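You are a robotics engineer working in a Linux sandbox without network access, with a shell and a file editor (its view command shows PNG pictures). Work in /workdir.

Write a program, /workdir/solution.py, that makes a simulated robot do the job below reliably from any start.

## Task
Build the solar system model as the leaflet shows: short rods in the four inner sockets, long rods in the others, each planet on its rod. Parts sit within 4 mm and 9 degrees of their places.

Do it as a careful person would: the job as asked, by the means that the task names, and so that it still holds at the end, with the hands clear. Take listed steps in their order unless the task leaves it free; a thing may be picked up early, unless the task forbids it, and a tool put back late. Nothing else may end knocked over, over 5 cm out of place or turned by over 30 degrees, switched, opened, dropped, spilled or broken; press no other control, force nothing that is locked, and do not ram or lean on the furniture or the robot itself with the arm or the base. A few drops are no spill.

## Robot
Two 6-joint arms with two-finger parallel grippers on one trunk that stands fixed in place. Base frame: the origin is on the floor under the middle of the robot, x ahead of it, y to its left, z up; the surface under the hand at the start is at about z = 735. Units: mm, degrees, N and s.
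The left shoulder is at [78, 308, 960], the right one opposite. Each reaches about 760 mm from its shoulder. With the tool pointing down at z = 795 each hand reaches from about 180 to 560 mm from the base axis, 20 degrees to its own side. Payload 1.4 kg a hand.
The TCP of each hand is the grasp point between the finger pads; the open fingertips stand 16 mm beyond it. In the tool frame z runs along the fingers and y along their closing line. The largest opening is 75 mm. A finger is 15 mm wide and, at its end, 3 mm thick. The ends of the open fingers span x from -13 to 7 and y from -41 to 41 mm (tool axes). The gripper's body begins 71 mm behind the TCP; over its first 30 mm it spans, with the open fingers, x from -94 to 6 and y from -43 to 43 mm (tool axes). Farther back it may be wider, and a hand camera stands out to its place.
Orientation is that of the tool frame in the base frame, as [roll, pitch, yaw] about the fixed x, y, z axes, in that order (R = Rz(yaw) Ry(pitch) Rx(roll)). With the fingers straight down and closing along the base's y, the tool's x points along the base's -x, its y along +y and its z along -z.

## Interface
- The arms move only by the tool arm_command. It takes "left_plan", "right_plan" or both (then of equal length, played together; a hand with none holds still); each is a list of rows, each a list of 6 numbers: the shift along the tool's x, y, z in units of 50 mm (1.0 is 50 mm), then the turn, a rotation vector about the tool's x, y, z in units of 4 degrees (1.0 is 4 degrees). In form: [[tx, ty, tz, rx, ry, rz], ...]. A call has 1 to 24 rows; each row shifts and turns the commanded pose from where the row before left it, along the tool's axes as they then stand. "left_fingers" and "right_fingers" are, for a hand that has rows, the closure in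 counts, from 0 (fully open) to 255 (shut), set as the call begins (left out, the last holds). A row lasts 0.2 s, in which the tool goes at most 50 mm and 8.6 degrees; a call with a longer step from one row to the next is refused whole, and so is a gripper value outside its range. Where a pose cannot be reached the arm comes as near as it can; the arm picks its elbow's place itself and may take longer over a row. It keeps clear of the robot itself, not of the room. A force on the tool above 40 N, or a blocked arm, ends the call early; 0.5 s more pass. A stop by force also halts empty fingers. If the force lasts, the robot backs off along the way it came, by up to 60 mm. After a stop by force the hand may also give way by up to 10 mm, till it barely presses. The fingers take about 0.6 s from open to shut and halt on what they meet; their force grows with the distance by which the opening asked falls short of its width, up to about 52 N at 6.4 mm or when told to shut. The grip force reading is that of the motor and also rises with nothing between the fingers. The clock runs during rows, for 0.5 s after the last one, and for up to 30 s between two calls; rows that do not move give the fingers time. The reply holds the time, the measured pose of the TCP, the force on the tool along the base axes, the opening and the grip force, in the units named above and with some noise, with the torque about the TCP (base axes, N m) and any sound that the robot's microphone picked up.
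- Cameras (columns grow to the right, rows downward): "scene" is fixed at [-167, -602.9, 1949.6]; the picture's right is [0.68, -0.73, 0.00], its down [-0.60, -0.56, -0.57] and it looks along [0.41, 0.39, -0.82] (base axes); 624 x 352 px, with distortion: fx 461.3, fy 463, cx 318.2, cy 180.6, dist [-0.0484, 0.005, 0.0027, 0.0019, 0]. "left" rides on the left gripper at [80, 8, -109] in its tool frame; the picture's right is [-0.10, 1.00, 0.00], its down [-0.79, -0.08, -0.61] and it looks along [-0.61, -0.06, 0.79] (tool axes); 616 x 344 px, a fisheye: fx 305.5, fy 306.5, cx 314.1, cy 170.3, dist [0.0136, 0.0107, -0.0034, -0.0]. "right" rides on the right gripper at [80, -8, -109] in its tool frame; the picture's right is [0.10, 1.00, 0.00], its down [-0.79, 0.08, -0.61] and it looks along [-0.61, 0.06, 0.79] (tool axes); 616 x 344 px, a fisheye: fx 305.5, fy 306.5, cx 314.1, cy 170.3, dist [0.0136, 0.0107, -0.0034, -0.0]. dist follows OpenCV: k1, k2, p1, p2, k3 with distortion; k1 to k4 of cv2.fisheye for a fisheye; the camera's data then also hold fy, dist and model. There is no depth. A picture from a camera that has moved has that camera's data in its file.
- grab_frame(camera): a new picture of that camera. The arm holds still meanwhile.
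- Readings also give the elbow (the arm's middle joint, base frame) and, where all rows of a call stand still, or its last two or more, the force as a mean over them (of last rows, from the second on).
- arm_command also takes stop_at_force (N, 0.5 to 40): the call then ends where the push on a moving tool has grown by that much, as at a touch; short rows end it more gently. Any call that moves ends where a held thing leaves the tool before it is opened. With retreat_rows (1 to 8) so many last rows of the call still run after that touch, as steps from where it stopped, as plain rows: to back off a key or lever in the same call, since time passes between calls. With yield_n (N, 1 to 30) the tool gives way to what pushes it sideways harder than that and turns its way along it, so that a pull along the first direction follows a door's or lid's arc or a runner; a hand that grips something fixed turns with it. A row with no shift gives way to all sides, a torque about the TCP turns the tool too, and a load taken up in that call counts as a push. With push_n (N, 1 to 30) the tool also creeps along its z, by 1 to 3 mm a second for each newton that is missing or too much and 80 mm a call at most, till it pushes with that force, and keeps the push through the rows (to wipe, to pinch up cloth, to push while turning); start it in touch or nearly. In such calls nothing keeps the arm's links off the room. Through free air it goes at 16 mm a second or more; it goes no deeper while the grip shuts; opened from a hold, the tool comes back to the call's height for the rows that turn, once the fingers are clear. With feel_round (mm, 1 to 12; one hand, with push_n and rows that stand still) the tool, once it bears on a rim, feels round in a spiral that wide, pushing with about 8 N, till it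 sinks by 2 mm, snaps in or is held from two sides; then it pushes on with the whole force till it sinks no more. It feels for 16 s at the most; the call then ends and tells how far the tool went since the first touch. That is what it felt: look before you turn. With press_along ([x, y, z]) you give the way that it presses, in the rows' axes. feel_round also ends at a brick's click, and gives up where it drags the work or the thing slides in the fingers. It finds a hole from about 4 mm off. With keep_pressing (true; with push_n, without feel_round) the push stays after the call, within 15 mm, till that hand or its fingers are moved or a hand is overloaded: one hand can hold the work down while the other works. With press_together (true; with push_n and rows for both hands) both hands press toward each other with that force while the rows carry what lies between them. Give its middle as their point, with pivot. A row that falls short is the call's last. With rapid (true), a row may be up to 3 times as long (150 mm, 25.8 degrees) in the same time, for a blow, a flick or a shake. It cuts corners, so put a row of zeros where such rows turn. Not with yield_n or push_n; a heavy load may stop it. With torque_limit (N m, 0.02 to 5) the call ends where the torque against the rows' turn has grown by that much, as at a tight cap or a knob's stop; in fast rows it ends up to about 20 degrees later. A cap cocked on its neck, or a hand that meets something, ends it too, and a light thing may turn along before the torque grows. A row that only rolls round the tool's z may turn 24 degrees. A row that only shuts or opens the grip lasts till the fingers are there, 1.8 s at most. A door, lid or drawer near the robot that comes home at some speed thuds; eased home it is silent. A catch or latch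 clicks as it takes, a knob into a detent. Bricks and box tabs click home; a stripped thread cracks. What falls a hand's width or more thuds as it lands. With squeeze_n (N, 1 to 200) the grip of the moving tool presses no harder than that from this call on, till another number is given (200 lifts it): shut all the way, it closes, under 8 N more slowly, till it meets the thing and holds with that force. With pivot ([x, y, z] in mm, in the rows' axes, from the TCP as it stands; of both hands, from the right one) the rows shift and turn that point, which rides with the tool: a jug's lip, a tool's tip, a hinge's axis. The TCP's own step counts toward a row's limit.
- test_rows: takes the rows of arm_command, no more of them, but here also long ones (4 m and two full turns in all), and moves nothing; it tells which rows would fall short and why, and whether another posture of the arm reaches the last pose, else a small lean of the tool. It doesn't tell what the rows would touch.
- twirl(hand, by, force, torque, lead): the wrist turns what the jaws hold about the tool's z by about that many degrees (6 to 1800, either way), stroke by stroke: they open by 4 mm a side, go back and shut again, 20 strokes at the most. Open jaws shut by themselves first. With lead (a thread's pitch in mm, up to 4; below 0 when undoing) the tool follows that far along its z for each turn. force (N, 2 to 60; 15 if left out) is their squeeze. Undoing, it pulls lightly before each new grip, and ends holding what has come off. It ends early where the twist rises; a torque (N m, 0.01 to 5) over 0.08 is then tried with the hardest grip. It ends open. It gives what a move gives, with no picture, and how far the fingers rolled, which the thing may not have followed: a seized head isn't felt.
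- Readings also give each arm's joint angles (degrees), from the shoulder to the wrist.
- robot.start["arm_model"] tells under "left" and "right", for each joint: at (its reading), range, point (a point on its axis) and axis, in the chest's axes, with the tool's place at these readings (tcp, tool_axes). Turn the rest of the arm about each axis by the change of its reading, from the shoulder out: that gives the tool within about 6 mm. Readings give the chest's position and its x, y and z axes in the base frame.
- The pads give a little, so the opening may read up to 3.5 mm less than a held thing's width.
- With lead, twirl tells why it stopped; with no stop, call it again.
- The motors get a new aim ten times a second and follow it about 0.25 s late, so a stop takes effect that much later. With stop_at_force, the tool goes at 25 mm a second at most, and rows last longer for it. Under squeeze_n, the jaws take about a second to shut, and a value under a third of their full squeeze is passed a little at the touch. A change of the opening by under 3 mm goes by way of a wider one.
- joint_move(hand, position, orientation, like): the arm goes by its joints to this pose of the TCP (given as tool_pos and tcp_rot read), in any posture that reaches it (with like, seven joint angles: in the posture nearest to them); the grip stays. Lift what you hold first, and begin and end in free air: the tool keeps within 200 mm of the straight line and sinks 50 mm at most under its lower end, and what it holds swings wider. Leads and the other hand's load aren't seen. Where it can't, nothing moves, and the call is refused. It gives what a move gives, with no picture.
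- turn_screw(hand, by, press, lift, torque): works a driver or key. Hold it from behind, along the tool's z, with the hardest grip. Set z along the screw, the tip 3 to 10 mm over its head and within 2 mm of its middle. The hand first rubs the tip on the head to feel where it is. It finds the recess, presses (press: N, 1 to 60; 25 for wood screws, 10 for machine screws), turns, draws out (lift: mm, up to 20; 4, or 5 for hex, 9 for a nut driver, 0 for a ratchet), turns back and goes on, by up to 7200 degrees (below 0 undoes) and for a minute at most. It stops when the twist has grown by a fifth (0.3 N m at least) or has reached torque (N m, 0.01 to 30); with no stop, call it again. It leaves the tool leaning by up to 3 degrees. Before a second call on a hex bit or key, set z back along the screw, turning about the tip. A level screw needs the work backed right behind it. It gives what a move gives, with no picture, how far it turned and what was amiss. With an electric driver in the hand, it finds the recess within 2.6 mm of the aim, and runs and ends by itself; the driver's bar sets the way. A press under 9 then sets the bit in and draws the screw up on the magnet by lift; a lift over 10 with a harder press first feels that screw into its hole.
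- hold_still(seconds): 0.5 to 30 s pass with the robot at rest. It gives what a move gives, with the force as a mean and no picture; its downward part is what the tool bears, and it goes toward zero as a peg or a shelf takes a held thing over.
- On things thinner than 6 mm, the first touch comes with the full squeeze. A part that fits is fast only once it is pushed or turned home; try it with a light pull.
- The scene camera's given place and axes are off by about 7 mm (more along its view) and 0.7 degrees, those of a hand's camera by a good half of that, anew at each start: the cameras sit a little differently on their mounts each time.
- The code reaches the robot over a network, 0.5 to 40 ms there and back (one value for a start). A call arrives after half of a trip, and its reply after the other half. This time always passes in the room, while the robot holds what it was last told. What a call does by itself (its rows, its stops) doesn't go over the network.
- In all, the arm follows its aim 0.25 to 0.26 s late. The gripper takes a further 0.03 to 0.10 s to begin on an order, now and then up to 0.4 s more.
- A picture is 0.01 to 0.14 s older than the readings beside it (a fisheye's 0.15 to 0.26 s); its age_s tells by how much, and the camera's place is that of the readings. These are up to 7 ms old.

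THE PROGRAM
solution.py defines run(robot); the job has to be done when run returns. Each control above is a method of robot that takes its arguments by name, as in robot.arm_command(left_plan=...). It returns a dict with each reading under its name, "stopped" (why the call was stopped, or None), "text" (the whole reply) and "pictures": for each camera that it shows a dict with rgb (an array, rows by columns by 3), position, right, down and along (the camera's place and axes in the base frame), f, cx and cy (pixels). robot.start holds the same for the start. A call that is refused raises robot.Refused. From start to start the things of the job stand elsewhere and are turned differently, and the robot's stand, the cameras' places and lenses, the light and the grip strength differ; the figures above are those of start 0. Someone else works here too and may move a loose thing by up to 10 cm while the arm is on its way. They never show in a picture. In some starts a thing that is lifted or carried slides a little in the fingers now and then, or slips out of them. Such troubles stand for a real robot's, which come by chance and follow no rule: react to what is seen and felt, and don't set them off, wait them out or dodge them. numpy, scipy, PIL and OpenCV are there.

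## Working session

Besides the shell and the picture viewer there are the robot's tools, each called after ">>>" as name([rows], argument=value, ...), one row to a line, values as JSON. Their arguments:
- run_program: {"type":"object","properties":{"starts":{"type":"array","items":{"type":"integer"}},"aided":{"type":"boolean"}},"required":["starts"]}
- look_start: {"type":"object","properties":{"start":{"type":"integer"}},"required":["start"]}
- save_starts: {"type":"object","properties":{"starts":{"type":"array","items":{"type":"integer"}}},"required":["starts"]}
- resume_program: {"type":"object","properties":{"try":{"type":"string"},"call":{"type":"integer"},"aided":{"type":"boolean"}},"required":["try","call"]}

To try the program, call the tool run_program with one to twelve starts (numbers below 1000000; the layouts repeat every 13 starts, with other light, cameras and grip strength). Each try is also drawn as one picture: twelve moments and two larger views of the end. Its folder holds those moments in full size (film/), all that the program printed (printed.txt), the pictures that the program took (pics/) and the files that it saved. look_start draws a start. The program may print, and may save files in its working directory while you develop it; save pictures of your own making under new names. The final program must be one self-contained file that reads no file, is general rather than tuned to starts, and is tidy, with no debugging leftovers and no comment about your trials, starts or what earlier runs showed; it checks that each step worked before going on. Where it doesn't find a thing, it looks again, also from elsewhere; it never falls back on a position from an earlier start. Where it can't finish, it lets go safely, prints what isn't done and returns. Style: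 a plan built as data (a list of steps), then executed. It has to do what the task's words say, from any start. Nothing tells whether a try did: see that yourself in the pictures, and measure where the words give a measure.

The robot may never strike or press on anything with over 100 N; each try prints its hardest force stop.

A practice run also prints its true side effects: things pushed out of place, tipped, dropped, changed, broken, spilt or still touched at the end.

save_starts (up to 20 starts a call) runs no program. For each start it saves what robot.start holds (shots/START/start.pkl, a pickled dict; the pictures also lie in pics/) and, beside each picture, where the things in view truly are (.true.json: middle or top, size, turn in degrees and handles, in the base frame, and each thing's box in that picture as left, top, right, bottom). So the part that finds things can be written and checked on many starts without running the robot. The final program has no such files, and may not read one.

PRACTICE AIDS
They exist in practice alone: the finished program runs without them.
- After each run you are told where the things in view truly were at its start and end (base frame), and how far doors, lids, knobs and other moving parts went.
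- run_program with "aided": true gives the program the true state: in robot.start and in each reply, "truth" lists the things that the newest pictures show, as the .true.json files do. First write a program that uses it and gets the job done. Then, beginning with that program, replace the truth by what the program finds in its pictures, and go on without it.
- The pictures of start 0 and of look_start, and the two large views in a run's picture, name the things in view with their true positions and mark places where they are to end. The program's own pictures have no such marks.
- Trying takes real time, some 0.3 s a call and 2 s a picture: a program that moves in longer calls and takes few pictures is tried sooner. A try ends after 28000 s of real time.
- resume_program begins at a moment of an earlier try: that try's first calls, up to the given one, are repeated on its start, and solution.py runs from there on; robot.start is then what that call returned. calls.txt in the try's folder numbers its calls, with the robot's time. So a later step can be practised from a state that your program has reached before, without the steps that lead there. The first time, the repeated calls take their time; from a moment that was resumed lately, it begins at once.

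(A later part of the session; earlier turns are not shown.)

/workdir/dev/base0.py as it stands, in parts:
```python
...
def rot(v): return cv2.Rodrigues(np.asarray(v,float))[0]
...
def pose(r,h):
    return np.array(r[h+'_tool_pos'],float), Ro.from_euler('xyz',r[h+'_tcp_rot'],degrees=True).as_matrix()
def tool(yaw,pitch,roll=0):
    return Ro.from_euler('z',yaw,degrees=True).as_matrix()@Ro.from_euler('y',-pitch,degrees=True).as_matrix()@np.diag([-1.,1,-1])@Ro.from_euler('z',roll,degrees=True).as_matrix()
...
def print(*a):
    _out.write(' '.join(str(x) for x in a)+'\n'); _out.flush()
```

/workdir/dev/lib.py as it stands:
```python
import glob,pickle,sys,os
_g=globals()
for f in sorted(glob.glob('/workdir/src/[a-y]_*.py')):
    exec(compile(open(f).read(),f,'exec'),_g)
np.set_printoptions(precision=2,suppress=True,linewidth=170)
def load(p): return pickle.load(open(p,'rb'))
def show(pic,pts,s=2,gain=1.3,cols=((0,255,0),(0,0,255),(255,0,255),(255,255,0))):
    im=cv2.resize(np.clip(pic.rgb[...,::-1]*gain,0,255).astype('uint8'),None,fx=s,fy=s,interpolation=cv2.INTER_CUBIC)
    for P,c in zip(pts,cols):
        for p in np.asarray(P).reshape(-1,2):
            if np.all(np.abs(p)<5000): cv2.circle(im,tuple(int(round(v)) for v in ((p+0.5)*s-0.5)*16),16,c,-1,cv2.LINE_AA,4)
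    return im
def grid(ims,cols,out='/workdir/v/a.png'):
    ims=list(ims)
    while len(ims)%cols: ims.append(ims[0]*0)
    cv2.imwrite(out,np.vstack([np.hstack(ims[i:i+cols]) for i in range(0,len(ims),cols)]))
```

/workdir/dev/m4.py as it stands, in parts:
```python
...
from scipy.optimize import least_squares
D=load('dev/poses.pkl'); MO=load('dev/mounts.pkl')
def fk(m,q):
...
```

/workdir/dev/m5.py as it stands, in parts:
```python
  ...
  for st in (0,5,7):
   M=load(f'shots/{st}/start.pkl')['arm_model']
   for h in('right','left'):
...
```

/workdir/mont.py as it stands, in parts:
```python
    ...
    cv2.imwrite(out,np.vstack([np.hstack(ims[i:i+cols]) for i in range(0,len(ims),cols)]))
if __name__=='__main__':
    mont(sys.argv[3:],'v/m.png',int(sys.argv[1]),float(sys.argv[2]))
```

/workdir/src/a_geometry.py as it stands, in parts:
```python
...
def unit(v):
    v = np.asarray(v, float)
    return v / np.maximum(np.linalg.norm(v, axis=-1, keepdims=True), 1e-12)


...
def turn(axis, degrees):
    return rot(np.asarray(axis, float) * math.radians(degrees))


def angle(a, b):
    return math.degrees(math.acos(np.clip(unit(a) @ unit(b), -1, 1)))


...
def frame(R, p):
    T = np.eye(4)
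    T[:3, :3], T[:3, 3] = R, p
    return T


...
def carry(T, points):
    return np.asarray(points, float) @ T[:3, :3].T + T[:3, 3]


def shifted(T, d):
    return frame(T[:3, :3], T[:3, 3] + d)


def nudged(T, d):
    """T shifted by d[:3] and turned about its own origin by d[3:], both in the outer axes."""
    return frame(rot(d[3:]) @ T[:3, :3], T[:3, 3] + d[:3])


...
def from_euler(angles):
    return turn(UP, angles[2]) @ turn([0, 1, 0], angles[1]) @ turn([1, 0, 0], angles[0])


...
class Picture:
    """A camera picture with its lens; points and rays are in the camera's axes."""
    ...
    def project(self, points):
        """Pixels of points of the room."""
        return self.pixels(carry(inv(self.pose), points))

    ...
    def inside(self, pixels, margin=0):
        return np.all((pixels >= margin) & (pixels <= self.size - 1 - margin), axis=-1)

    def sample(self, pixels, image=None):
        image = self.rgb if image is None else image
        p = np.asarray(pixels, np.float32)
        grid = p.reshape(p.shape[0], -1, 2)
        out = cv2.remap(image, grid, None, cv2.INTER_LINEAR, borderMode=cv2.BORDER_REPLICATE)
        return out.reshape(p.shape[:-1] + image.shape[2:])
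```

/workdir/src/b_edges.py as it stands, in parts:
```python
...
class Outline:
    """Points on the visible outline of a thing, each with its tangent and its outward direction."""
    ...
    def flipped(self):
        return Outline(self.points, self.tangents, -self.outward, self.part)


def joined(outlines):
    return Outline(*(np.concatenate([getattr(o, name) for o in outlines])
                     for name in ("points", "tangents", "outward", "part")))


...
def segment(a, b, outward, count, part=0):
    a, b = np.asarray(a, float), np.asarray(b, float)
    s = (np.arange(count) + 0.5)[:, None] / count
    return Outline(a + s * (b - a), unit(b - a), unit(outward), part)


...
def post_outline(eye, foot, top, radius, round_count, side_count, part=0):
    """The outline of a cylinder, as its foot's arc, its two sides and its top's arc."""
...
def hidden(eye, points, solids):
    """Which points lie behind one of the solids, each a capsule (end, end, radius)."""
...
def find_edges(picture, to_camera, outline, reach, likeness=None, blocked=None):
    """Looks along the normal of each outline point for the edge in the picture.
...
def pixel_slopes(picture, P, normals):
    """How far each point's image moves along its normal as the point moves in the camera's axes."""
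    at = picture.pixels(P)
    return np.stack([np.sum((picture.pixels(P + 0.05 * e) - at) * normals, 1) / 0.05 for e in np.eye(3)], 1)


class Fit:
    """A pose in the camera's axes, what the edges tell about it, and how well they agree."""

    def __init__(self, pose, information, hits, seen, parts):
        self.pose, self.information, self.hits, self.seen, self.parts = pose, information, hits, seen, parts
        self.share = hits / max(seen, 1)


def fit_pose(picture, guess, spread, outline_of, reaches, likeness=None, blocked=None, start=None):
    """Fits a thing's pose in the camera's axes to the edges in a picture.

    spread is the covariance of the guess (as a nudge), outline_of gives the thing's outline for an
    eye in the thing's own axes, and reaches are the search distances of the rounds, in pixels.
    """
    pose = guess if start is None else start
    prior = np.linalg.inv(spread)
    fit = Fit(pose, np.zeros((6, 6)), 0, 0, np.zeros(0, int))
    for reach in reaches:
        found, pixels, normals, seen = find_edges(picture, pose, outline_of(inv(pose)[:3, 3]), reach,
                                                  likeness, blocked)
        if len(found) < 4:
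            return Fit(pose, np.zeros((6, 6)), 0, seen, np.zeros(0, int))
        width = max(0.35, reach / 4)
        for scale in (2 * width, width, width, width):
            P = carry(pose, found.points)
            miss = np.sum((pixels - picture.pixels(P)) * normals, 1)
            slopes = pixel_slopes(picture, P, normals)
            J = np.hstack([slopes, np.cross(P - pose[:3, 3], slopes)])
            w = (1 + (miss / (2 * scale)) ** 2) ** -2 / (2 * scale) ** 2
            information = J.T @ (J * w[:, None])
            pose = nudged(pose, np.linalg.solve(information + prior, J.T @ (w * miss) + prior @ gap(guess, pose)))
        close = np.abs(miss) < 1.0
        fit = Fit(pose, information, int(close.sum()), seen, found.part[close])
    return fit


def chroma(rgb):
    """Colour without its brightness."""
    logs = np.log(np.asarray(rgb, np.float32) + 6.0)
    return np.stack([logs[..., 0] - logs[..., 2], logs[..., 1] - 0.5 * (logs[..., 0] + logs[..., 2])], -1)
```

```bash
cd /workdir; cat > src/c_kinematics.py <<'E'


# ---------------------------------------------------------------- the arms' kinematics

JOINTS = [0, 1, 3, 4, 5, 6]


def spin(axis, radians):
    """Rotation matrices about one axis, for an array of angles."""
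    K = np.cross(np.eye(3), axis)
    a = np.asarray(radians)[..., None, None]
    return np.eye(3) + np.sin(a) * K + (1 - np.cos(a)) * (K @ K)


def wrap(radians):
    return (radians + np.pi) % (2 * np.pi) - np.pi


class Chain:
    """One arm as its motors report it: a turntable, three joints in a plane, a side joint and a roll."""

    def __init__(self, model, chest):
        self.at = np.radians(np.array(model["at"], float)[JOINTS])
        self.limits = np.radians(np.array(model["range"], float)[JOINTS])
        self.points = np.array(model["point"], float)[JOINTS] + chest
        self.axes = unit(np.array(model["axis"], float)[JOINTS])
        u, _, vt = np.linalg.svd(np.array(model["tool_axes"], float).T)
        self.rest = frame(u @ vt, np.array(model["tcp"], float) + chest)
        self.foot = self.points[0]
        self.ahead = unit(np.cross(self.axes[1], UP))
        self.wrist = self.points[5] + self.axes[5] * ((self.points[4] - self.points[5]) @ self.axes[5])
        self.wrist_in_tool = carry(inv(self.rest), self.wrist)

    def forward(self, q):
        """The tool's pose, and the matrix that turns joint steps into a nudge of the tool."""
        T, points, axes = np.eye(4), [], []
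        for point, axis, change in zip(self.points, self.axes, q - self.at):
            points.append(carry(T, point))
            axes.append(T[:3, :3] @ axis)
            R = rot(axis * change)
            T = T @ frame(R, point - R @ point)
        T = T @ self.rest
        return T, np.hstack([np.cross(axes, T[:3, 3] - np.array(points)), axes]).T

    def _flat(self, v):
        return v @ self.ahead + 1j * v[..., 2]

    def inverse(self, R, p):
        """Joint angles for arrays of tool poses, and how far (degrees) each stays from a joint's end."""
        wrist = p + R @ self.wrist_in_tool - self.foot
        heading = wrap(np.arctan2(wrist[:, 1], wrist[:, 0]) - math.atan2(self.ahead[1], self.ahead[0]))
        back = spin(UP, -heading)
        R, wrist = back @ R, np.einsum("nij,nj->ni", back, wrist)
        shoulder, elbow, knuckle, rest_wrist = (self._flat(v - self.foot) for v in (*self.points[1:4], self.wrist))
        last = self._flat(R[:, :, 2])
        last = last / np.maximum(np.abs(last), 1e-9) * abs(rest_wrist - knuckle)
        reach = self._flat(wrist) - last - shoulder
        upper, lower = elbow - shoulder, knuckle - elbow
        cosine = (abs(upper) ** 2 + np.abs(reach) ** 2 - abs(lower) ** 2) / (2 * abs(upper) * np.abs(reach))
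        first = reach / np.abs(reach) * abs(upper) * np.exp(1j * np.arccos(np.clip(cosine, -1, 1)))
        a, b, c = (-np.angle(now / then) for now, then in
                   ((first, upper), (reach - first, lower), (last, rest_wrist - knuckle)))
        local = spin(self.axes[1], -c) @ R
        side, z0 = self.axes[4], self.rest[:3, 2]
        lean = np.arctan2(np.cross(z0, local[:, :, 2]) @ side, local[:, :, 2] @ z0)
        x = np.einsum("nij,nj->ni", spin(side, -lean), local[:, :, 0])
        roll = np.arctan2(np.cross(self.rest[:3, 0], x) @ self.axes[5], x @ self.rest[:3, 0])
        q = self.at + np.stack([heading * self.axes[0][2], a, b - a, c - b, lean, roll], 1)
        middle = self.limits.mean(1)
        q = middle + wrap(q - middle)
        room = np.degrees(np.minimum(q - self.limits[:, 0], self.limits[:, 1] - q).min(1))
        stretch = (abs(upper) + abs(lower) - np.abs(reach)) / 1.5
        return q, np.minimum(room, stretch)

    def solve(self, T):
        """Exact joint angles for one tool pose."""
        q = self.inverse(T[None, :3, :3], T[None, :3, 3])[0][0]
        for _ in range(2):
            now, J = self.forward(q)
            q = q + np.clip(np.linalg.solve(J, gap(T, now)), -0.02, 0.02)
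        return q
E
cat > dev/k1.py <<'E'
from lib import *
import re
for st in (0,5):
    L=load(f'runs/005_start{st}/log.pkl'); s=L['start']
    ch={h:Chain(s['arm_model'][h],np.array([0,0,960.])) for h in('left','right')}
    for run,f in(('004','printed.txt'),):
      L=load(f'runs/{run}_start{st}/log.pkl')
      lines={}
      for l in open(f'runs/{run}_start{st}/{f}'):
        m=re.match(r'([\d.]+) (left|right) \[(.*?)\] err \[(.*?)\] \[(.*?)\]',l)
        if m: lines[float(m[1])]=np.concatenate([np.array(m[4].split(),float),np.radians(np.array(m[5].split(),float))])
      prev=None
      for e in L['log']:
        h=e['hand'];r=e['read']; q=np.radians(np.array(r[h+'_joint angles'])[JOINTS]); c=ch[h]
        T=frame(from_euler(r[h+'_tcp_rot']),r[h+'_tool_pos'])
        qi,room=c.inverse(T[None,:3,:3],T[None,:3,3])
        qs=c.solve(T); qc=c.solve(nudged(T,-lines[r['time']]))
        if prev is not None and (h=='right')==(st==0): print(h[0],e['tag'][:1] or ' ',np.abs(np.degrees(qi[0]-q)).max().round(1),'lag',np.degrees(qc-qs),'move',np.degrees(qs-prev).round(1))
        prev=qs
E
python3 dev/k1.py
```

```text
r   0.1 lag [-0.23 -0.88  0.48 -0.31 -0.33  0.17] move [ -9.8 -17.4  31.8 -19.9  -5.2  44. ]
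r   0.2 lag [ 0.32  0.13  0.35 -0.28  0.47 -0.45] move [  2.2  15.2 -26.3  12.9   2.9 -69.1]
r   0.1 lag [ 0.23  1.1  -1.21  0.57 -0.24  0.41] move [  5.7   9.  -14.6   8.8  -4.3  56.8]
r s 0.1 lag [ 0.1   2.17 -3.51  1.94 -0.18  0.18] move [-0.1  1.  -1.8  0.6  0.  -0. ]
r s 0.0 lag [ 0.49  3.7  -6.49  3.39 -0.23  0.57] move [-0.   0.  -0.1  0.   0.  -0. ]
r s 0.1 lag [ 0.17  0.97 -4.16  2.   -0.21  0.15] move [-0.5 -0.2  3.4 -1.4 -0.  -0.3]
r   0.1 lag [ 0.76 -0.46 -0.55  0.44 -0.33  0.36] move [-30.6 -43.3  69.8 -44.5 -25.  -63.4]
r   0.1 lag [ 0.67  1.48 -2.07  1.17  0.46  1.04] move [ 33.9  11.4 -22.4  15.3  30.2  98.3]
r   0.1 lag [ 0.41  1.64 -2.76  1.29 -0.06  0.21] move [-13.8   3.4 -15.1  13.5  -7.1 -89.3]
r   0.1 lag [ 0.76  0.51 -1.48  0.68  0.5   1.12] move [ 11.8  -2.7  16.4 -16.7   6.5  84. ]
r s 0.1 lag [ 0.48  1.14 -2.02  0.88  0.37  0.74] move [-0.   0.1 -0.6  0.2  0.1  0.1]
r s 0.1 lag [ 0.78  1.51 -2.15  1.3   0.46  1.03] move [ 0.2  0.1 -0.7 -0.1 -0.   0.2]
r s 0.1 lag [ 0.24  0.48 -1.04  0.67  0.34  0.3 ] move [-0.4  0.   0.5 -0.  -0.  -0.2]
r   0.1 lag [ 0.65 -0.2  -0.85  1.1   0.01  0.35] move [-15.3 -12.   10.2   1.7  -9.4 -70.2]
r   0.1 lag [ 1.06  1.68 -2.15  1.14  0.37  0.32] move [ 6.2  9.  -9.5  0.1  0.  -9.1]
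r   0.1 lag [ 0.45  2.19 -3.77  2.46  0.84  1.23] move [ -1.7  23.2 -34.6  17.6   5.4  32.5]
r   0.1 lag [ 0.51 -0.5  -0.33  0.2  -0.03  0.02] move [ -8.2 -37.5  62.5 -47.3 -18.5 -22.7]
r s 0.1 lag [ 0.58  0.18 -1.19  0.36 -0.01  0.09] move [-0.2  0.1 -0.1  0.1 -0.1 -0.2]
r s 0.1 lag [ 0.99  0.36 -1.4   0.18  0.25  0.69] move [ 0.2 -0.   0.  -0.   0.   0. ]
r s 0.1 lag [ 0.51 -0.03 -0.94  0.49  0.08  0.2 ] move [-0.8  0.1 -0.1  0.1 -0.4 -0.7]
r   0.1 lag [ 0.95  1.35 -2.23  1.45  0.57  1.33] move [ 16.3   7.3 -25.2  38.3  21.6  77.9]
r   0.1 lag [  0.61   7.96 -15.25   8.12  -0.17   0.  ] move [  1.7  43.5 -61.7  21.8  -1.8 -41.1]
l   0.1 lag [ 0.36  0.72 -0.52  0.29 -0.22  0.04] move [  4.9  26.1 -43.2  27.5  -0.8  31.5]
l   0.1 lag [ 0.33 -1.09  1.28 -0.83  0.41 -0.65] move [  1.4 -18.6  31.3 -28.    1.7 -23.2]
l   0.1 lag [ 0.43  0.95 -0.86  0.32 -0.3  -0.18] move [  0.8  18.7 -36.   27.3  -0.3  -6.1]
l   0.1 lag [-0.46 -0.2  -0.02 -0.01 -0.77 -0.48] move [-23.8 -36.6  61.7 -42.1 -16.  -28.2]
l s 0.1 lag [-0.36  0.46 -0.73  0.06 -0.65 -0.4 ] move [-0.4  0.1 -0.2  0.1 -0.2 -0.4]
l s 0.0 lag [-0.37  0.22 -0.43  0.08 -0.6  -0.55] move [-0.7 -0.  -0.   0.2 -0.3 -0.6]
l s 0.1 lag [ 0.14  0.63 -0.68 -0.25 -0.21 -0.01] move [ 0.9  0.2 -0.4  0.   0.   0.8]
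l   0.1 lag [ 0.27  0.63  0.41 -0.4  -0.36  0.25] move [ 20.4  46.  -68.   41.8  13.2  79.9]
l   0.2 lag [ 0.12 -0.68  0.49 -0.33  0.49 -0.57] move [ -0.1 -20.2  29.  -11.7   2.3 -38.1]
l   0.1 lag [-0.16 -0.41  0.59 -0.68 -0.36 -0.49] move [ -8.7 -12.1  21.9 -23.5  -2.4 -24.8]
l   0.1 lag [ 0.43  0.83 -0.93 -0.47  0.66  0.24] move [ 9.3  2.6 -2.1 -5.   2.8 11.4]
l s 0.2 lag [ 0.14  0.71 -0.74 -0.19  0.45 -0.21] move [-0.1  0.7 -1.  -0.1  0.  -0. ]
l s 0.1 lag [-0.13  0.02  0.27 -0.52  0.36 -0.46] move [-0.2  0.1 -0.2  0.1 -0.  -0.1]
l s 0.1 lag [ 0.37  0.83 -0.93  0.1   0.46  0.03] move [ 0.3  0.4 -0.6  0.1  0.2  0.3]
l   0.0 lag [ 0.22  0.61 -0.58  0.17 -0.36  0.15] move [  5.5   6.5 -11.1  17.4   3.6  50.4]
l   0.0 lag [ 0.16 -0.67  0.56 -0.39  0.58 -0.47] move [ 6.6 -7.8  9.1 -7.7  2.4 -8.4]
l   0.1 lag [-0.29  1.12 -1.15  0.39 -0.35 -0.58] move [-12.5  12.5 -14.7  13.   -5.8 -45. ]
l   0.1 lag [ 0.06 -0.53 -0.11  0.28  0.37  0.01] move [ 13.2  -7.8  11.9 -10.7   7.6  65.7]
l s 0.1 lag [-0.19 -0.26 -0.5   0.26  0.25 -0.43] move [-0.2  0.2 -0.3  0.2  0.1 -0. ]
l s 0.1 lag [-0.37 -0.94  0.53 -0.11  0.24 -0.51] move [-0.1 -0.1  0.1 -0.  -0.  -0.2]
l s 0.1 lag [-0.01  0.5  -0.6   0.17  0.29  0.05] move [ 0.3  0.  -1.1  0.6  0.   0.1]
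l   0.0 lag [-0.23 -0.69  0.27  0.38 -0.11 -0.43] move [-17.  -12.3   8.1   7.4 -11.4 -99.5]
l   0.1 lag [ 0.26 -0.01  0.36 -0.59  0.29 -0.12] move [ 12.1  -3.2  14.2 -22.2   3.7  51.3]
```

```bash
cd /workdir; python3 - <<'E'
s=open('src/c_kinematics.py').read()
s=s.replace('''        self.wrist_in_tool = carry(inv(self.rest), self.wrist)
''','''        self.wrist_in_tool = carry(inv(self.rest), self.wrist)
        upper, lower = (self._flat(self.points[i + 1] - self.points[i]) for i in (1, 2))
        straight = self.at[2] + np.angle(lower / upper)
        self.limits[2, 0] = max(self.limits[2, 0], straight + math.radians(8))
''')
s=s.replace('''"""Joint angles for arrays of tool poses, and how far (degrees) each stays from a joint's end."""''','''"""Joint angles for arrays of tool poses; a pose out of reach gets a straight elbow."""''')
s=s[:s.index("        q = middle + wrap(q - middle)")]+'''        return middle + wrap(q - middle)

    def room(self, q):
        """How far, in degrees, these joint angles stay from the nearest end."""
        return np.degrees(np.minimum(q - self.limits[:, 0], self.limits[:, 1] - q).min(-1))

    def solve(self, T):
        """Exact joint angles for one tool pose."""
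        q = self.inverse(T[None, :3, :3], T[None, :3, 3])[0]
        for _ in range(2):
            now, J = self.forward(q)
            q = q + np.clip(np.linalg.lstsq(J, gap(T, now), rcond=1e-7)[0], -0.01, 0.01)
        return q

    def loads(self, q):
        """The weight's torque on the three joints of the arm's plane, roughly, in N m."""
        change = np.cumsum((q - self.at)[..., 1:4], axis=-1)
        ends = (self.points[2], self.points[3], self.rest[:3, 3] - 100 * self.rest[:3, 2])
        links = np.array([self._flat(b - a) for a, b in zip(self.points[1:4], ends)])
        moments = (links * np.exp(-1j * change)).real * [0.030, 0.018, 0.011]
        return np.cumsum(moments[..., ::-1], axis=-1)[..., ::-1]
'''
open('src/c_kinematics.py','w').write(s)
s=open('src/b_edges.py').read()
a=s.index("class Fit:"); b=s.index("def chroma")
s=s[:a]+'''class Fit:
    """A thing's pose in the camera's axes, what the edges tell about it, and how many of them agree."""

    def __init__(self, pose, seen=0, parts=(), information=None, pull=None):
        self.pose, self.seen, self.parts = pose, seen, np.asarray(parts, int)
        self.information = np.zeros((6, 6)) if information is None else information
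        self.pull = np.zeros(6) if pull is None else pull
        self.hits = len(self.parts)
        self.share = self.hits / max(seen, 1)


def fit_pose(picture, guess, spread, outline_of, reaches, likeness=None, blocked=None):
    """Fits a thing's pose in the camera's axes to the edges in a picture.

    spread is the covariance of the guess (as a nudge), outline_of gives the thing's outline for an
    eye in the thing's own axes, and reaches are the search distances of the rounds, in pixels.
    """
    pose, prior = guess, np.linalg.inv(spread)
    fit = Fit(pose)
    for reach in reaches:
        found, pixels, normals, seen = find_edges(picture, pose, outline_of(inv(pose)[:3, 3]), reach,
                                                  likeness, blocked)
        if len(found) < 4:
            return Fit(pose, seen)
        width = max(0.7, reach / 2)
        for scale in (2 * width, width, width, width):
            P = carry(pose, found.points)
            miss = np.sum((pixels - picture.pixels(P)) * normals, 1)
            slopes = pixel_slopes(picture, P, normals)
            J = np.hstack([slopes, np.cross(P - pose[:3, 3], slopes)])
            w = (1 + (miss / scale) ** 2) ** -2 / scale ** 2
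            information, pull = J.T @ (J * w[:, None]), J.T @ (w * miss)
            step = np.linalg.solve(information + prior, pull + prior @ gap(guess, pose))
            pose = nudged(pose, step)
        fit = Fit(pose, seen, found.part[np.abs(miss) < 1.0], information, pull - information @ step)
    return fit


'''+s[b:]
open('src/b_edges.py','w').write(s)
E
cat > src/d_estimate.py <<'E'


# ---------------------------------------------------------------- where the hands and the fixtures truly are

TABLE = 735.0
HANDS = ("left", "right")
DEGREE = math.pi / 180


class Estimate:
    """A Kalman filter over the arms' errors and the places of the flat things that stand on the table.

    An arm has joint offsets, a shift, sag under weight, a small error of its camera's mount and a
    passing error (backlash) that fades as it moves. A fixture has x, y and its turn.
    """

    OFFSET, SHIFT, SAG, MOUNT, PASSING = slice(0, 6), slice(6, 9), slice(9, 12), slice(12, 18), slice(18, 24)
    PASSING_SPREAD = np.array([0.8] * 3 + [0.15 * DEGREE] * 3)
    ARM_SPREAD = np.concatenate([np.array([1.0, 1.5, 1.5, 4.0, 2.5, 2.0]) * DEGREE, [15.0] * 3,
                                 np.array([0.1, 0.3, 0.6]) * DEGREE, [0.4] * 3, [0.2 * DEGREE] * 3, PASSING_SPREAD])
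    EDGE_FLOOR = np.diag([0.15] * 3 + [0.06 * DEGREE] * 3) ** 2

    def __init__(self, chains):
        self.chains = chains
        self.index = {hand: np.arange(24) + 24 * i for i, hand in enumerate(HANDS)}
        self.x = np.zeros(48)
        self.P = np.diag(np.tile(self.ARM_SPREAD, 2) ** 2)
        self.mount = {}
        self.last_q = {}

    def knows(self, name):
        return name in self.index

    def put(self, name, pose):
        """Enters a fixture anew, forgetting where it was."""
        if name not in self.index:
            self.index[name] = np.arange(3) + len(self.x)
            self.x, self.P = np.pad(self.x, (0, 3)), np.pad(self.P, (0, 3))
        i = self.index[name]
        self.x[i] = pose[0, 3], pose[1, 3], math.atan2(pose[1, 0], pose[0, 0])
        self.P[i, :] = self.P[:, i] = 0
        self.loosen(name, 40.0, 10.0)

    def loosen(self, name, mm, degrees):
        i = self.index[name]
        self.P[i, i] += np.array([mm, mm, degrees * DEGREE]) ** 2

    def fixture(self, name, x=None):
        px, py, yaw = (self.x if x is None else x)[self.index[name]]
        return frame(rot(UP * yaw), [px, py, TABLE])

    def joint_errors(self, hand, q, x=None):
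        e = (self.x if x is None else x)[self.index[hand]]
        errors = np.zeros(np.shape(q)) + e[self.OFFSET]
        errors[..., 1:4] += e[self.SAG] * self.chains[hand].loads(q)
        return errors

    def shift(self, hand):
        return self.x[self.index[hand]][self.SHIFT]

    def true_tool(self, hand, read, x=None):
        """The true pose of the tool for a read one, and its slopes along the arm's errors."""
        chain, e = self.chains[hand], (self.x if x is None else x)[self.index[hand]]
        q = chain.solve(read)
        T, J = chain.forward(q + self.joint_errors(hand, q, x))
        T = shifted(T @ inv(chain.forward(q)[0]) @ read, e[self.SHIFT])
        own = np.kron(np.eye(2), T[:3, :3])
        T = nudged(T, own @ e[self.MOUNT] + e[self.PASSING])
        return T, np.hstack([J, np.eye(6, 3), J[:, 1:4] * chain.loads(q), own, np.eye(6)])

    def reading_for(self, hand, T):
        """The pose that the motors read when the tool is truly at T."""
        chain = self.chains[hand]
        q = chain.solve(shifted(T, -self.shift(hand)))
        read = chain.forward(q - self.joint_errors(hand, q))[0]
        for _ in range(3):
            read = nudged(read, gap(T, self.true_tool(hand, read)[0]))
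        return read

    def moved(self, hand, read):
        """Lets the passing error fade by how far the arm went since its last picture."""
        q = self.chains[hand].solve(read)
        way = np.degrees(np.abs(q - self.last_q.get(hand, q)).max())
        self.last_q[hand] = q
        keep = math.exp(-way / 25) * (1 - 0.15 * min(way / 0.5, 1))
        i = self.index[hand][self.PASSING]
        self.x[i] *= keep
        self.P[i, :] *= keep
        self.P[:, i] *= keep
        self.P[i, i] += (1 - keep * keep) * self.PASSING_SPREAD ** 2

    def expected(self, hand, read, name, x=None):
        """A fixture's pose in the hand camera's axes, and its slopes along the state."""
        T, J = self.true_tool(hand, read, x)
        eye, thing = inv(T @ self.mount[hand]), self.fixture(name, x)
        lever = np.eye(6)
        lever[:3, 3:] = np.cross(np.eye(3), T[:3, 3] - thing[:3, 3])
        H = np.zeros((6, len(self.x)))
        H[:, self.index[hand]] = -lever @ J
        H[:, self.index[name]] = np.eye(6)[:, [0, 1, 5]]
        return eye @ thing, np.kron(np.eye(2), eye[:3, :3]) @ H

    def update(self, hand, read, name, fit):
        soften = np.linalg.inv(np.eye(6) + fit.information @ self.EDGE_FLOOR)
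        information, pull = soften @ fit.information, soften @ fit.pull
        x = self.x
        for _ in range(3):
            pose, H = self.expected(hand, read, name, x)
            gain = self.P @ H.T @ np.linalg.inv(np.eye(6) + information @ H @ self.P @ H.T)
            x = self.x + gain @ (pull + information @ (gap(fit.pose, pose) + H @ (x - self.x)))
        self.x = x
        self.P = self.P - gain @ information @ H @ self.P
        self.P = 0.5 * (self.P + self.P.T)
E
cat > dev/r1.py <<'E'
from lib import *
D=load('dev/poses.pkl'); MO=load('dev/mounts.pkl')
def readpose(r,h): return frame(from_euler(r[h+'_tcp_rot']),r[h+'_tool_pos'])
def calib(st,verbose=False):
    s=load(f'shots/{st}/start.pkl')
    E=Estimate({h:Chain(s['arm_model'][h],np.array([0,0,960.])) for h in HANDS})
    for h in HANDS: E.mount[h]=shifted(MO[st,h],[-.8,0,1.5])
    for d in D:
        if d['st']!=st: continue
        h=d['h']; rd=readpose(d['read'],h); q=d['read'][h+'_joint angles']
        if (st,h)==(0,'left') and q[1] in(68.1,32.8): continue
        if not E.knows('base'): E.put('base',d['B'])
        E.moved(h,rd); pose,H=E.expected(h,rd,'base')
        tcp=inv(E.mount[h])[:3,3]; e=carry(d['T']@inv(pose),tcp)-tcp
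        if verbose: print(h,d['tag'].ljust(5),e,np.degrees(gap(d['T'],pose)[3:]))
        E.update(h,rd,'base',Fit(d['T'],1,[1],d['info']))
    return E
if __name__=='__main__':
    E=calib(5,True); print(E.fixture('base')[:2,3])
    ims=[]
    for st in (0,5):
        E=calib(st); L=load(f'runs/005_start{st}/log.pkl')['log']
        c=E.fixture('base')[:2,3]; print(c)
        acc=[]
        g=np.mgrid[-330:270:1.,-420:530:1.]; P=np.stack([c[0]-g[0],c[1]-g[1],g[0]*0+743],-1)
        for e in L:
            if e['tag']: continue
            h=e['hand']; p=Picture(e['pic']); p.pose=E.true_tool(h,readpose(e['read'],h))[0]@E.mount[h]
            px=p.project(P); im=p.sample(px); ok=p.inside(px)&((px[...,1]<125)|(px[...,0]<90)|(px[...,0]>520)|((px[...,0]>245)&(px[...,0]<370)&(px[...,1]<260)))
            im[~ok]=np.nan; acc.append(im)
        ims.append(np.nan_to_num(np.nanmedian(acc,0))[...,::-1].astype('uint8'))
    grid(ims,2)
E
python3 dev/r1.py 2>&1 | grep -v -i warn | awk 'NR%2==1'
```

```text
left       [12.01  2.12 -4.82] [ 5.02  4.07 -1.87]
left       [-0.91  0.19  0.12] [0.05 0.06 0.11]
left small [ 0.18 -0.12  0.14] [-0.05  0.07 -0.15]
left small [-1.47  0.59  1.2 ] [ 0.01 -0.08  0.09]
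left       [ 0.53  0.06 -0.24] [-0.13  0.02  0.17]
left       [-1.09  0.46  0.45] [-0.04  0.03  0.05]
left small [ 1.05 -0.21 -0.1 ] [ 0.04  0.16 -0.11]
left       [-0.15  0.01 -0.68] [-0.13 -0.03 -0.03]
left       [ 1.2  -0.01 -0.02] [ 0.1   0.14 -0.12]
left small [1.11 0.98 1.28] [-0.09  0.25 -0.11]
left small [-1.33  0.25 -0.79] [-0.04 -0.01  0.01]
left       [-0.6  -0.19 -0.15] [-0.06  0.56 -0.14]
right       [-2.28 -0.48  0.52] [0.31 0.11 0.18]
right       [ 0.84  0.48 -1.09] [-0.01  0.2   0.26]
right small [ 0.78  0.11 -0.13] [ 0.08  0.08 -0.05]
right       [-1.42  0.06  0.24] [0.02 0.1  0.19]
right       [ 2.05 -0.36 -0.2 ] [ 0.28 -0.18 -0.28]
right small [-0.82  0.46  0.12] [0.   0.04 0.06]
right small [-1.96  0.86  0.27] [ 0.04 -0.12  0.18]
right       [ 2.    0.54 -0.18] [-0.37  0.17  0.15]
right       [ 0.81 -0.92  0.27] [ 0.11 -0.15  0.04]
right small [0.78 0.63 1.34] [ 0.05  0.09 -0.08]
right       [ 0.41 -1.15 -1.49] [ 0.17 -0.27 -0.06]
[374.23 -22.91]
[374.23 -22.91]
```

View /workdir/v/a.png

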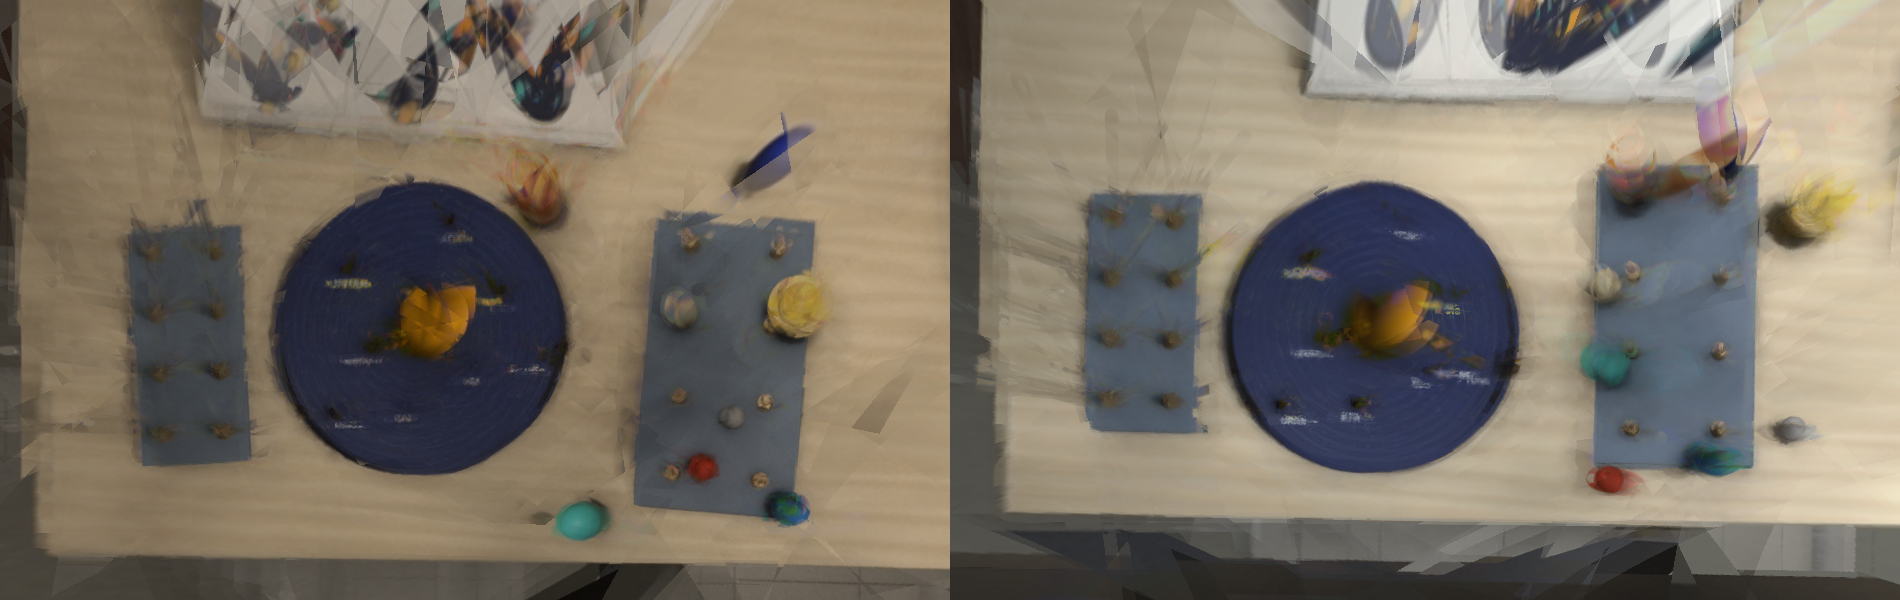

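```bash
cd /workdir; cat > dev/r2.py <<'E'
from lib import *
from r1 import calib,readpose
def plate(eye,hx,hy,top,n=24):
    out=[]
    for k,(d,h,l) in enumerate(((np.array([1.,0,0]),hx,hy),(np.array([-1.,0,0]),hx,hy),(np.array([0,1.,0]),hy,hx),(np.array([0,-1.,0]),hy,hx))):
        t=np.cross(UP,d)*(l-2); z=0 if eye@d>h else top
        out.append(segment(d*h-t+UP*z,d*h+t+UP*z,d,int(round(l/30))*6,8+k))
    return out
def rack(eye,p):
    os_=plate(eye,p[0],p[1],p[2]); sol=[]
    for i,(x,y) in enumerate(itertools.product((-90,-30,30,90),(-30,30))):
        os_+=[o.flipped() for o in post_outline(eye,[x,y,p[2]],[x,y,p[3]],p[4],20,4,i)]
        sol.append((np.array([x,y,p[3]]),np.array([x,y,68 if x<0 else 103]),5.))
    o=joined(os_); return o,~hidden(eye,o.points,sol)
def tray(eye,p):
    os_=plate(eye,p[0],p[1],8)
    for i in range(8):
        x,y=p[6+2*i:8+2*i]
        os_+=[o.flipped() for o in post_outline(eye,[x,y,8],[x,y,p[2]],p[3],20,2,i)[:2]]
        os_+=[o.flipped() for o in post_outline(eye,[x,y,p[2]+3],[x,y,p[4]],p[5],10,2,i)[1:]]
    o=joined(os_); return o,np.ones(len(o),bool)
def leaf(eye,p):
    w,z0,dx,dz=p; a=np.array([0,w,z0]); b=np.array([0,-w,z0]); u=np.array([dx,0,dz])
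    o=joined([segment(a,b,-u,50,0),segment(a+u,b+u,u,40,1),segment(a,a+u,[0,1,0],40,2),segment(b,b+u,[0,-1,0],40,3)])
    return o,np.ones(len(o),bool)
def cool(p): return -chroma(cv2.GaussianBlur(p.rgb,(0,0),.7))[...,0]/0.4
def pale(p): return np.log(cv2.GaussianBlur(p.rgb,(0,0),.7)[...,2]+10)/0.3
ims=[]
for name,fn,par0,lk,place in (('rack',rack,[118,54,8,22,7.],cool,{0:(-14,232,3),5:(17,228,-1)}),
   ('tray',tray,[150,80,16,7,24,3.5]+[v for x in(-117,-39,39,117) for v in(x,-44,x,44)],cool,{0:(-37,-305,-4),5:(14,-305,-1)}),
   ('leaf',leaf,[210,3,150,256.],pale,{0:(196,8,-4),5:(230,-148,-1)})):
  for st in(0,5):
    par=np.array(par0,float)
    E=calib(st); c=E.fixture('base')[:3,3]; x,y,a=place[st]; W=frame(turn(UP,a),c+[x,y,0]); data=[]
    for run in('005','004'):
      es=load(f'runs/{run}_start{st}/log.pkl')['log']
      for h in HANDS:
        ee=[e for e in es if e['hand']==h and not e['tag']]
        mx=np.max([e['pic']['rgb'].max(2) for e in ee],0)
        blocked=cv2.dilate(cv2.morphologyEx((cv2.GaussianBlur(mx,(0,0),1)<100).astype('uint8'),cv2.MORPH_OPEN,np.ones((3,3))),np.ones((9,9))).astype('float32')
        for e in ee[:10 if run=='005' else 5]:
            p=Picture(e['pic']); p.pose=E.true_tool(h,readpose(e['read'],h))[0]@E.mount[h]
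            data.append(dict(p=p,like=lk(p),blocked=blocked,d=np.zeros(6)))
    n=len(par); w3=np.zeros(3)
    def pose(d,w3,dd): return inv(nudged(d['p'].pose,dd))@nudged(W,np.array([w3[0],w3[1],0,0,0,w3[2]]))
    for reach in ([20,14] if name=='leaf' else [])+[8,6,4,3,2,2,2]:
        N=n+3+6*len(data); H=np.zeros((N,N)); g=np.zeros(N); res=[]
        for k,d in enumerate(data):
            p=d['p']; T=pose(d,w3,d['d']); eye=inv(T)[:3,3]; o,kp=fn(eye,par)
            found,px,nr,seen=find_edges(p,T,Outline(o.points,o.tangents,o.outward,np.arange(len(o)))[kp],reach,d['like'],d['blocked']); d['px']=px; d['mp']=p.pixels(carry(T,o.points[kp]))
            s=slice(n+3+6*k,n+9+6*k); pr=1/np.array([1.5]*3+[.004]*3)**2; H[s,s]+=np.diag(pr); g[s]-=pr*d['d']
            if len(px)<10: continue
            Q=found.points; P=carry(T,Q); miss=np.sum((px-p.pixels(P))*nr,1); sl=pixel_slopes(p,P,nr); J=np.zeros((len(P),N)); ok=True
            for j in range(n):
                q=par.copy(); q[j]+=1e-5; o3=fn(eye,q)[0]
                if len(o3)!=len(o): ok=False;break
                J[:,j]=np.sum(sl*((o3.points-o.points)[found.part]/1e-5@T[:3,:3].T),1)
            if not ok: continue
            for j in range(3): J[:,n+j]=np.sum(sl*(carry(pose(d,w3+np.eye(3)[j]*1e-5,d['d']),Q)-P),1)/1e-5
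            for j in range(6): J[:,s.start+j]=np.sum(sl*(carry(pose(d,w3,d['d']+np.eye(6)[j]*1e-5),Q)-P),1)/1e-5
            sc=max(.7,reach/2); w=(1+(miss/sc)**2)**-2/sc**2; H+=J.T@(J*w[:,None]); g+=J.T@(w*miss); res+=list(miss)
        pr=np.ones(n)*.01
        if name=='rack': pr[2]=1e4
        if name=='leaf': pr[1]=1e4
        H[:n,:n]+=np.diag(pr); g[:n]+=pr*(par0-par)
        x=np.linalg.solve(H,g); par+=x[:n]; w3+=x[n:n+3]
        for k,d in enumerate(data): d['d']+=x[n+3+6*k:n+9+6*k]
    print(name,st,par,w3*[1,1,57.3],np.median(np.abs(res)),len(res))
    d=max(data,key=lambda d:len(d['px'])); ims.append(show(d['p'],[d['mp'],d['px']],1.4))
grid(ims,2)
E
cd /workdir; time python3 dev/r2.py
```

```text
rack 0 [119.64  54.31   8.    24.42   7.39] [ 2.48 -1.07  0.14] 0.19591841101646318 3290
rack 5 [119.51  54.47   8.    23.87   7.44] [ 3.79  0.3  -0.8 ] 0.19955897331238032 4459
tray 0 [ 149.12   79.27   16.02    7.14   18.37    6.81 -113.17  -43.01 -113.52   43.12  -37.21  -43.03  -37.43   42.98   38.46  -42.9    38.41   42.95  114.47  -43.01  114.52
   42.93] [ 2.99  0.94 -0.82] 0.24749904125929348 3106
tray 5 [ 149.28   79.45   16.04    7.14   23.75    3.9  -113.41  -42.87 -113.49   43.12  -37.31  -42.87  -37.41   43.1    38.89  -42.97   38.55   43.07  115.23  -43.11  114.8
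   43.02] [ 0.05 -0.5  -0.04] 0.21843478083610196 4170
leaf 0 [211.37   3.   148.74 261.76] [ 9.97  3.62 -0.84] 0.08083986118436695 1326
leaf 5 [211.62   3.   149.9  261.95] [11.36 -0.84 -0.48] 0.08778742700813663 1652
real	1m57.378s
user	2m42.262s
sys	0m0.601s
```

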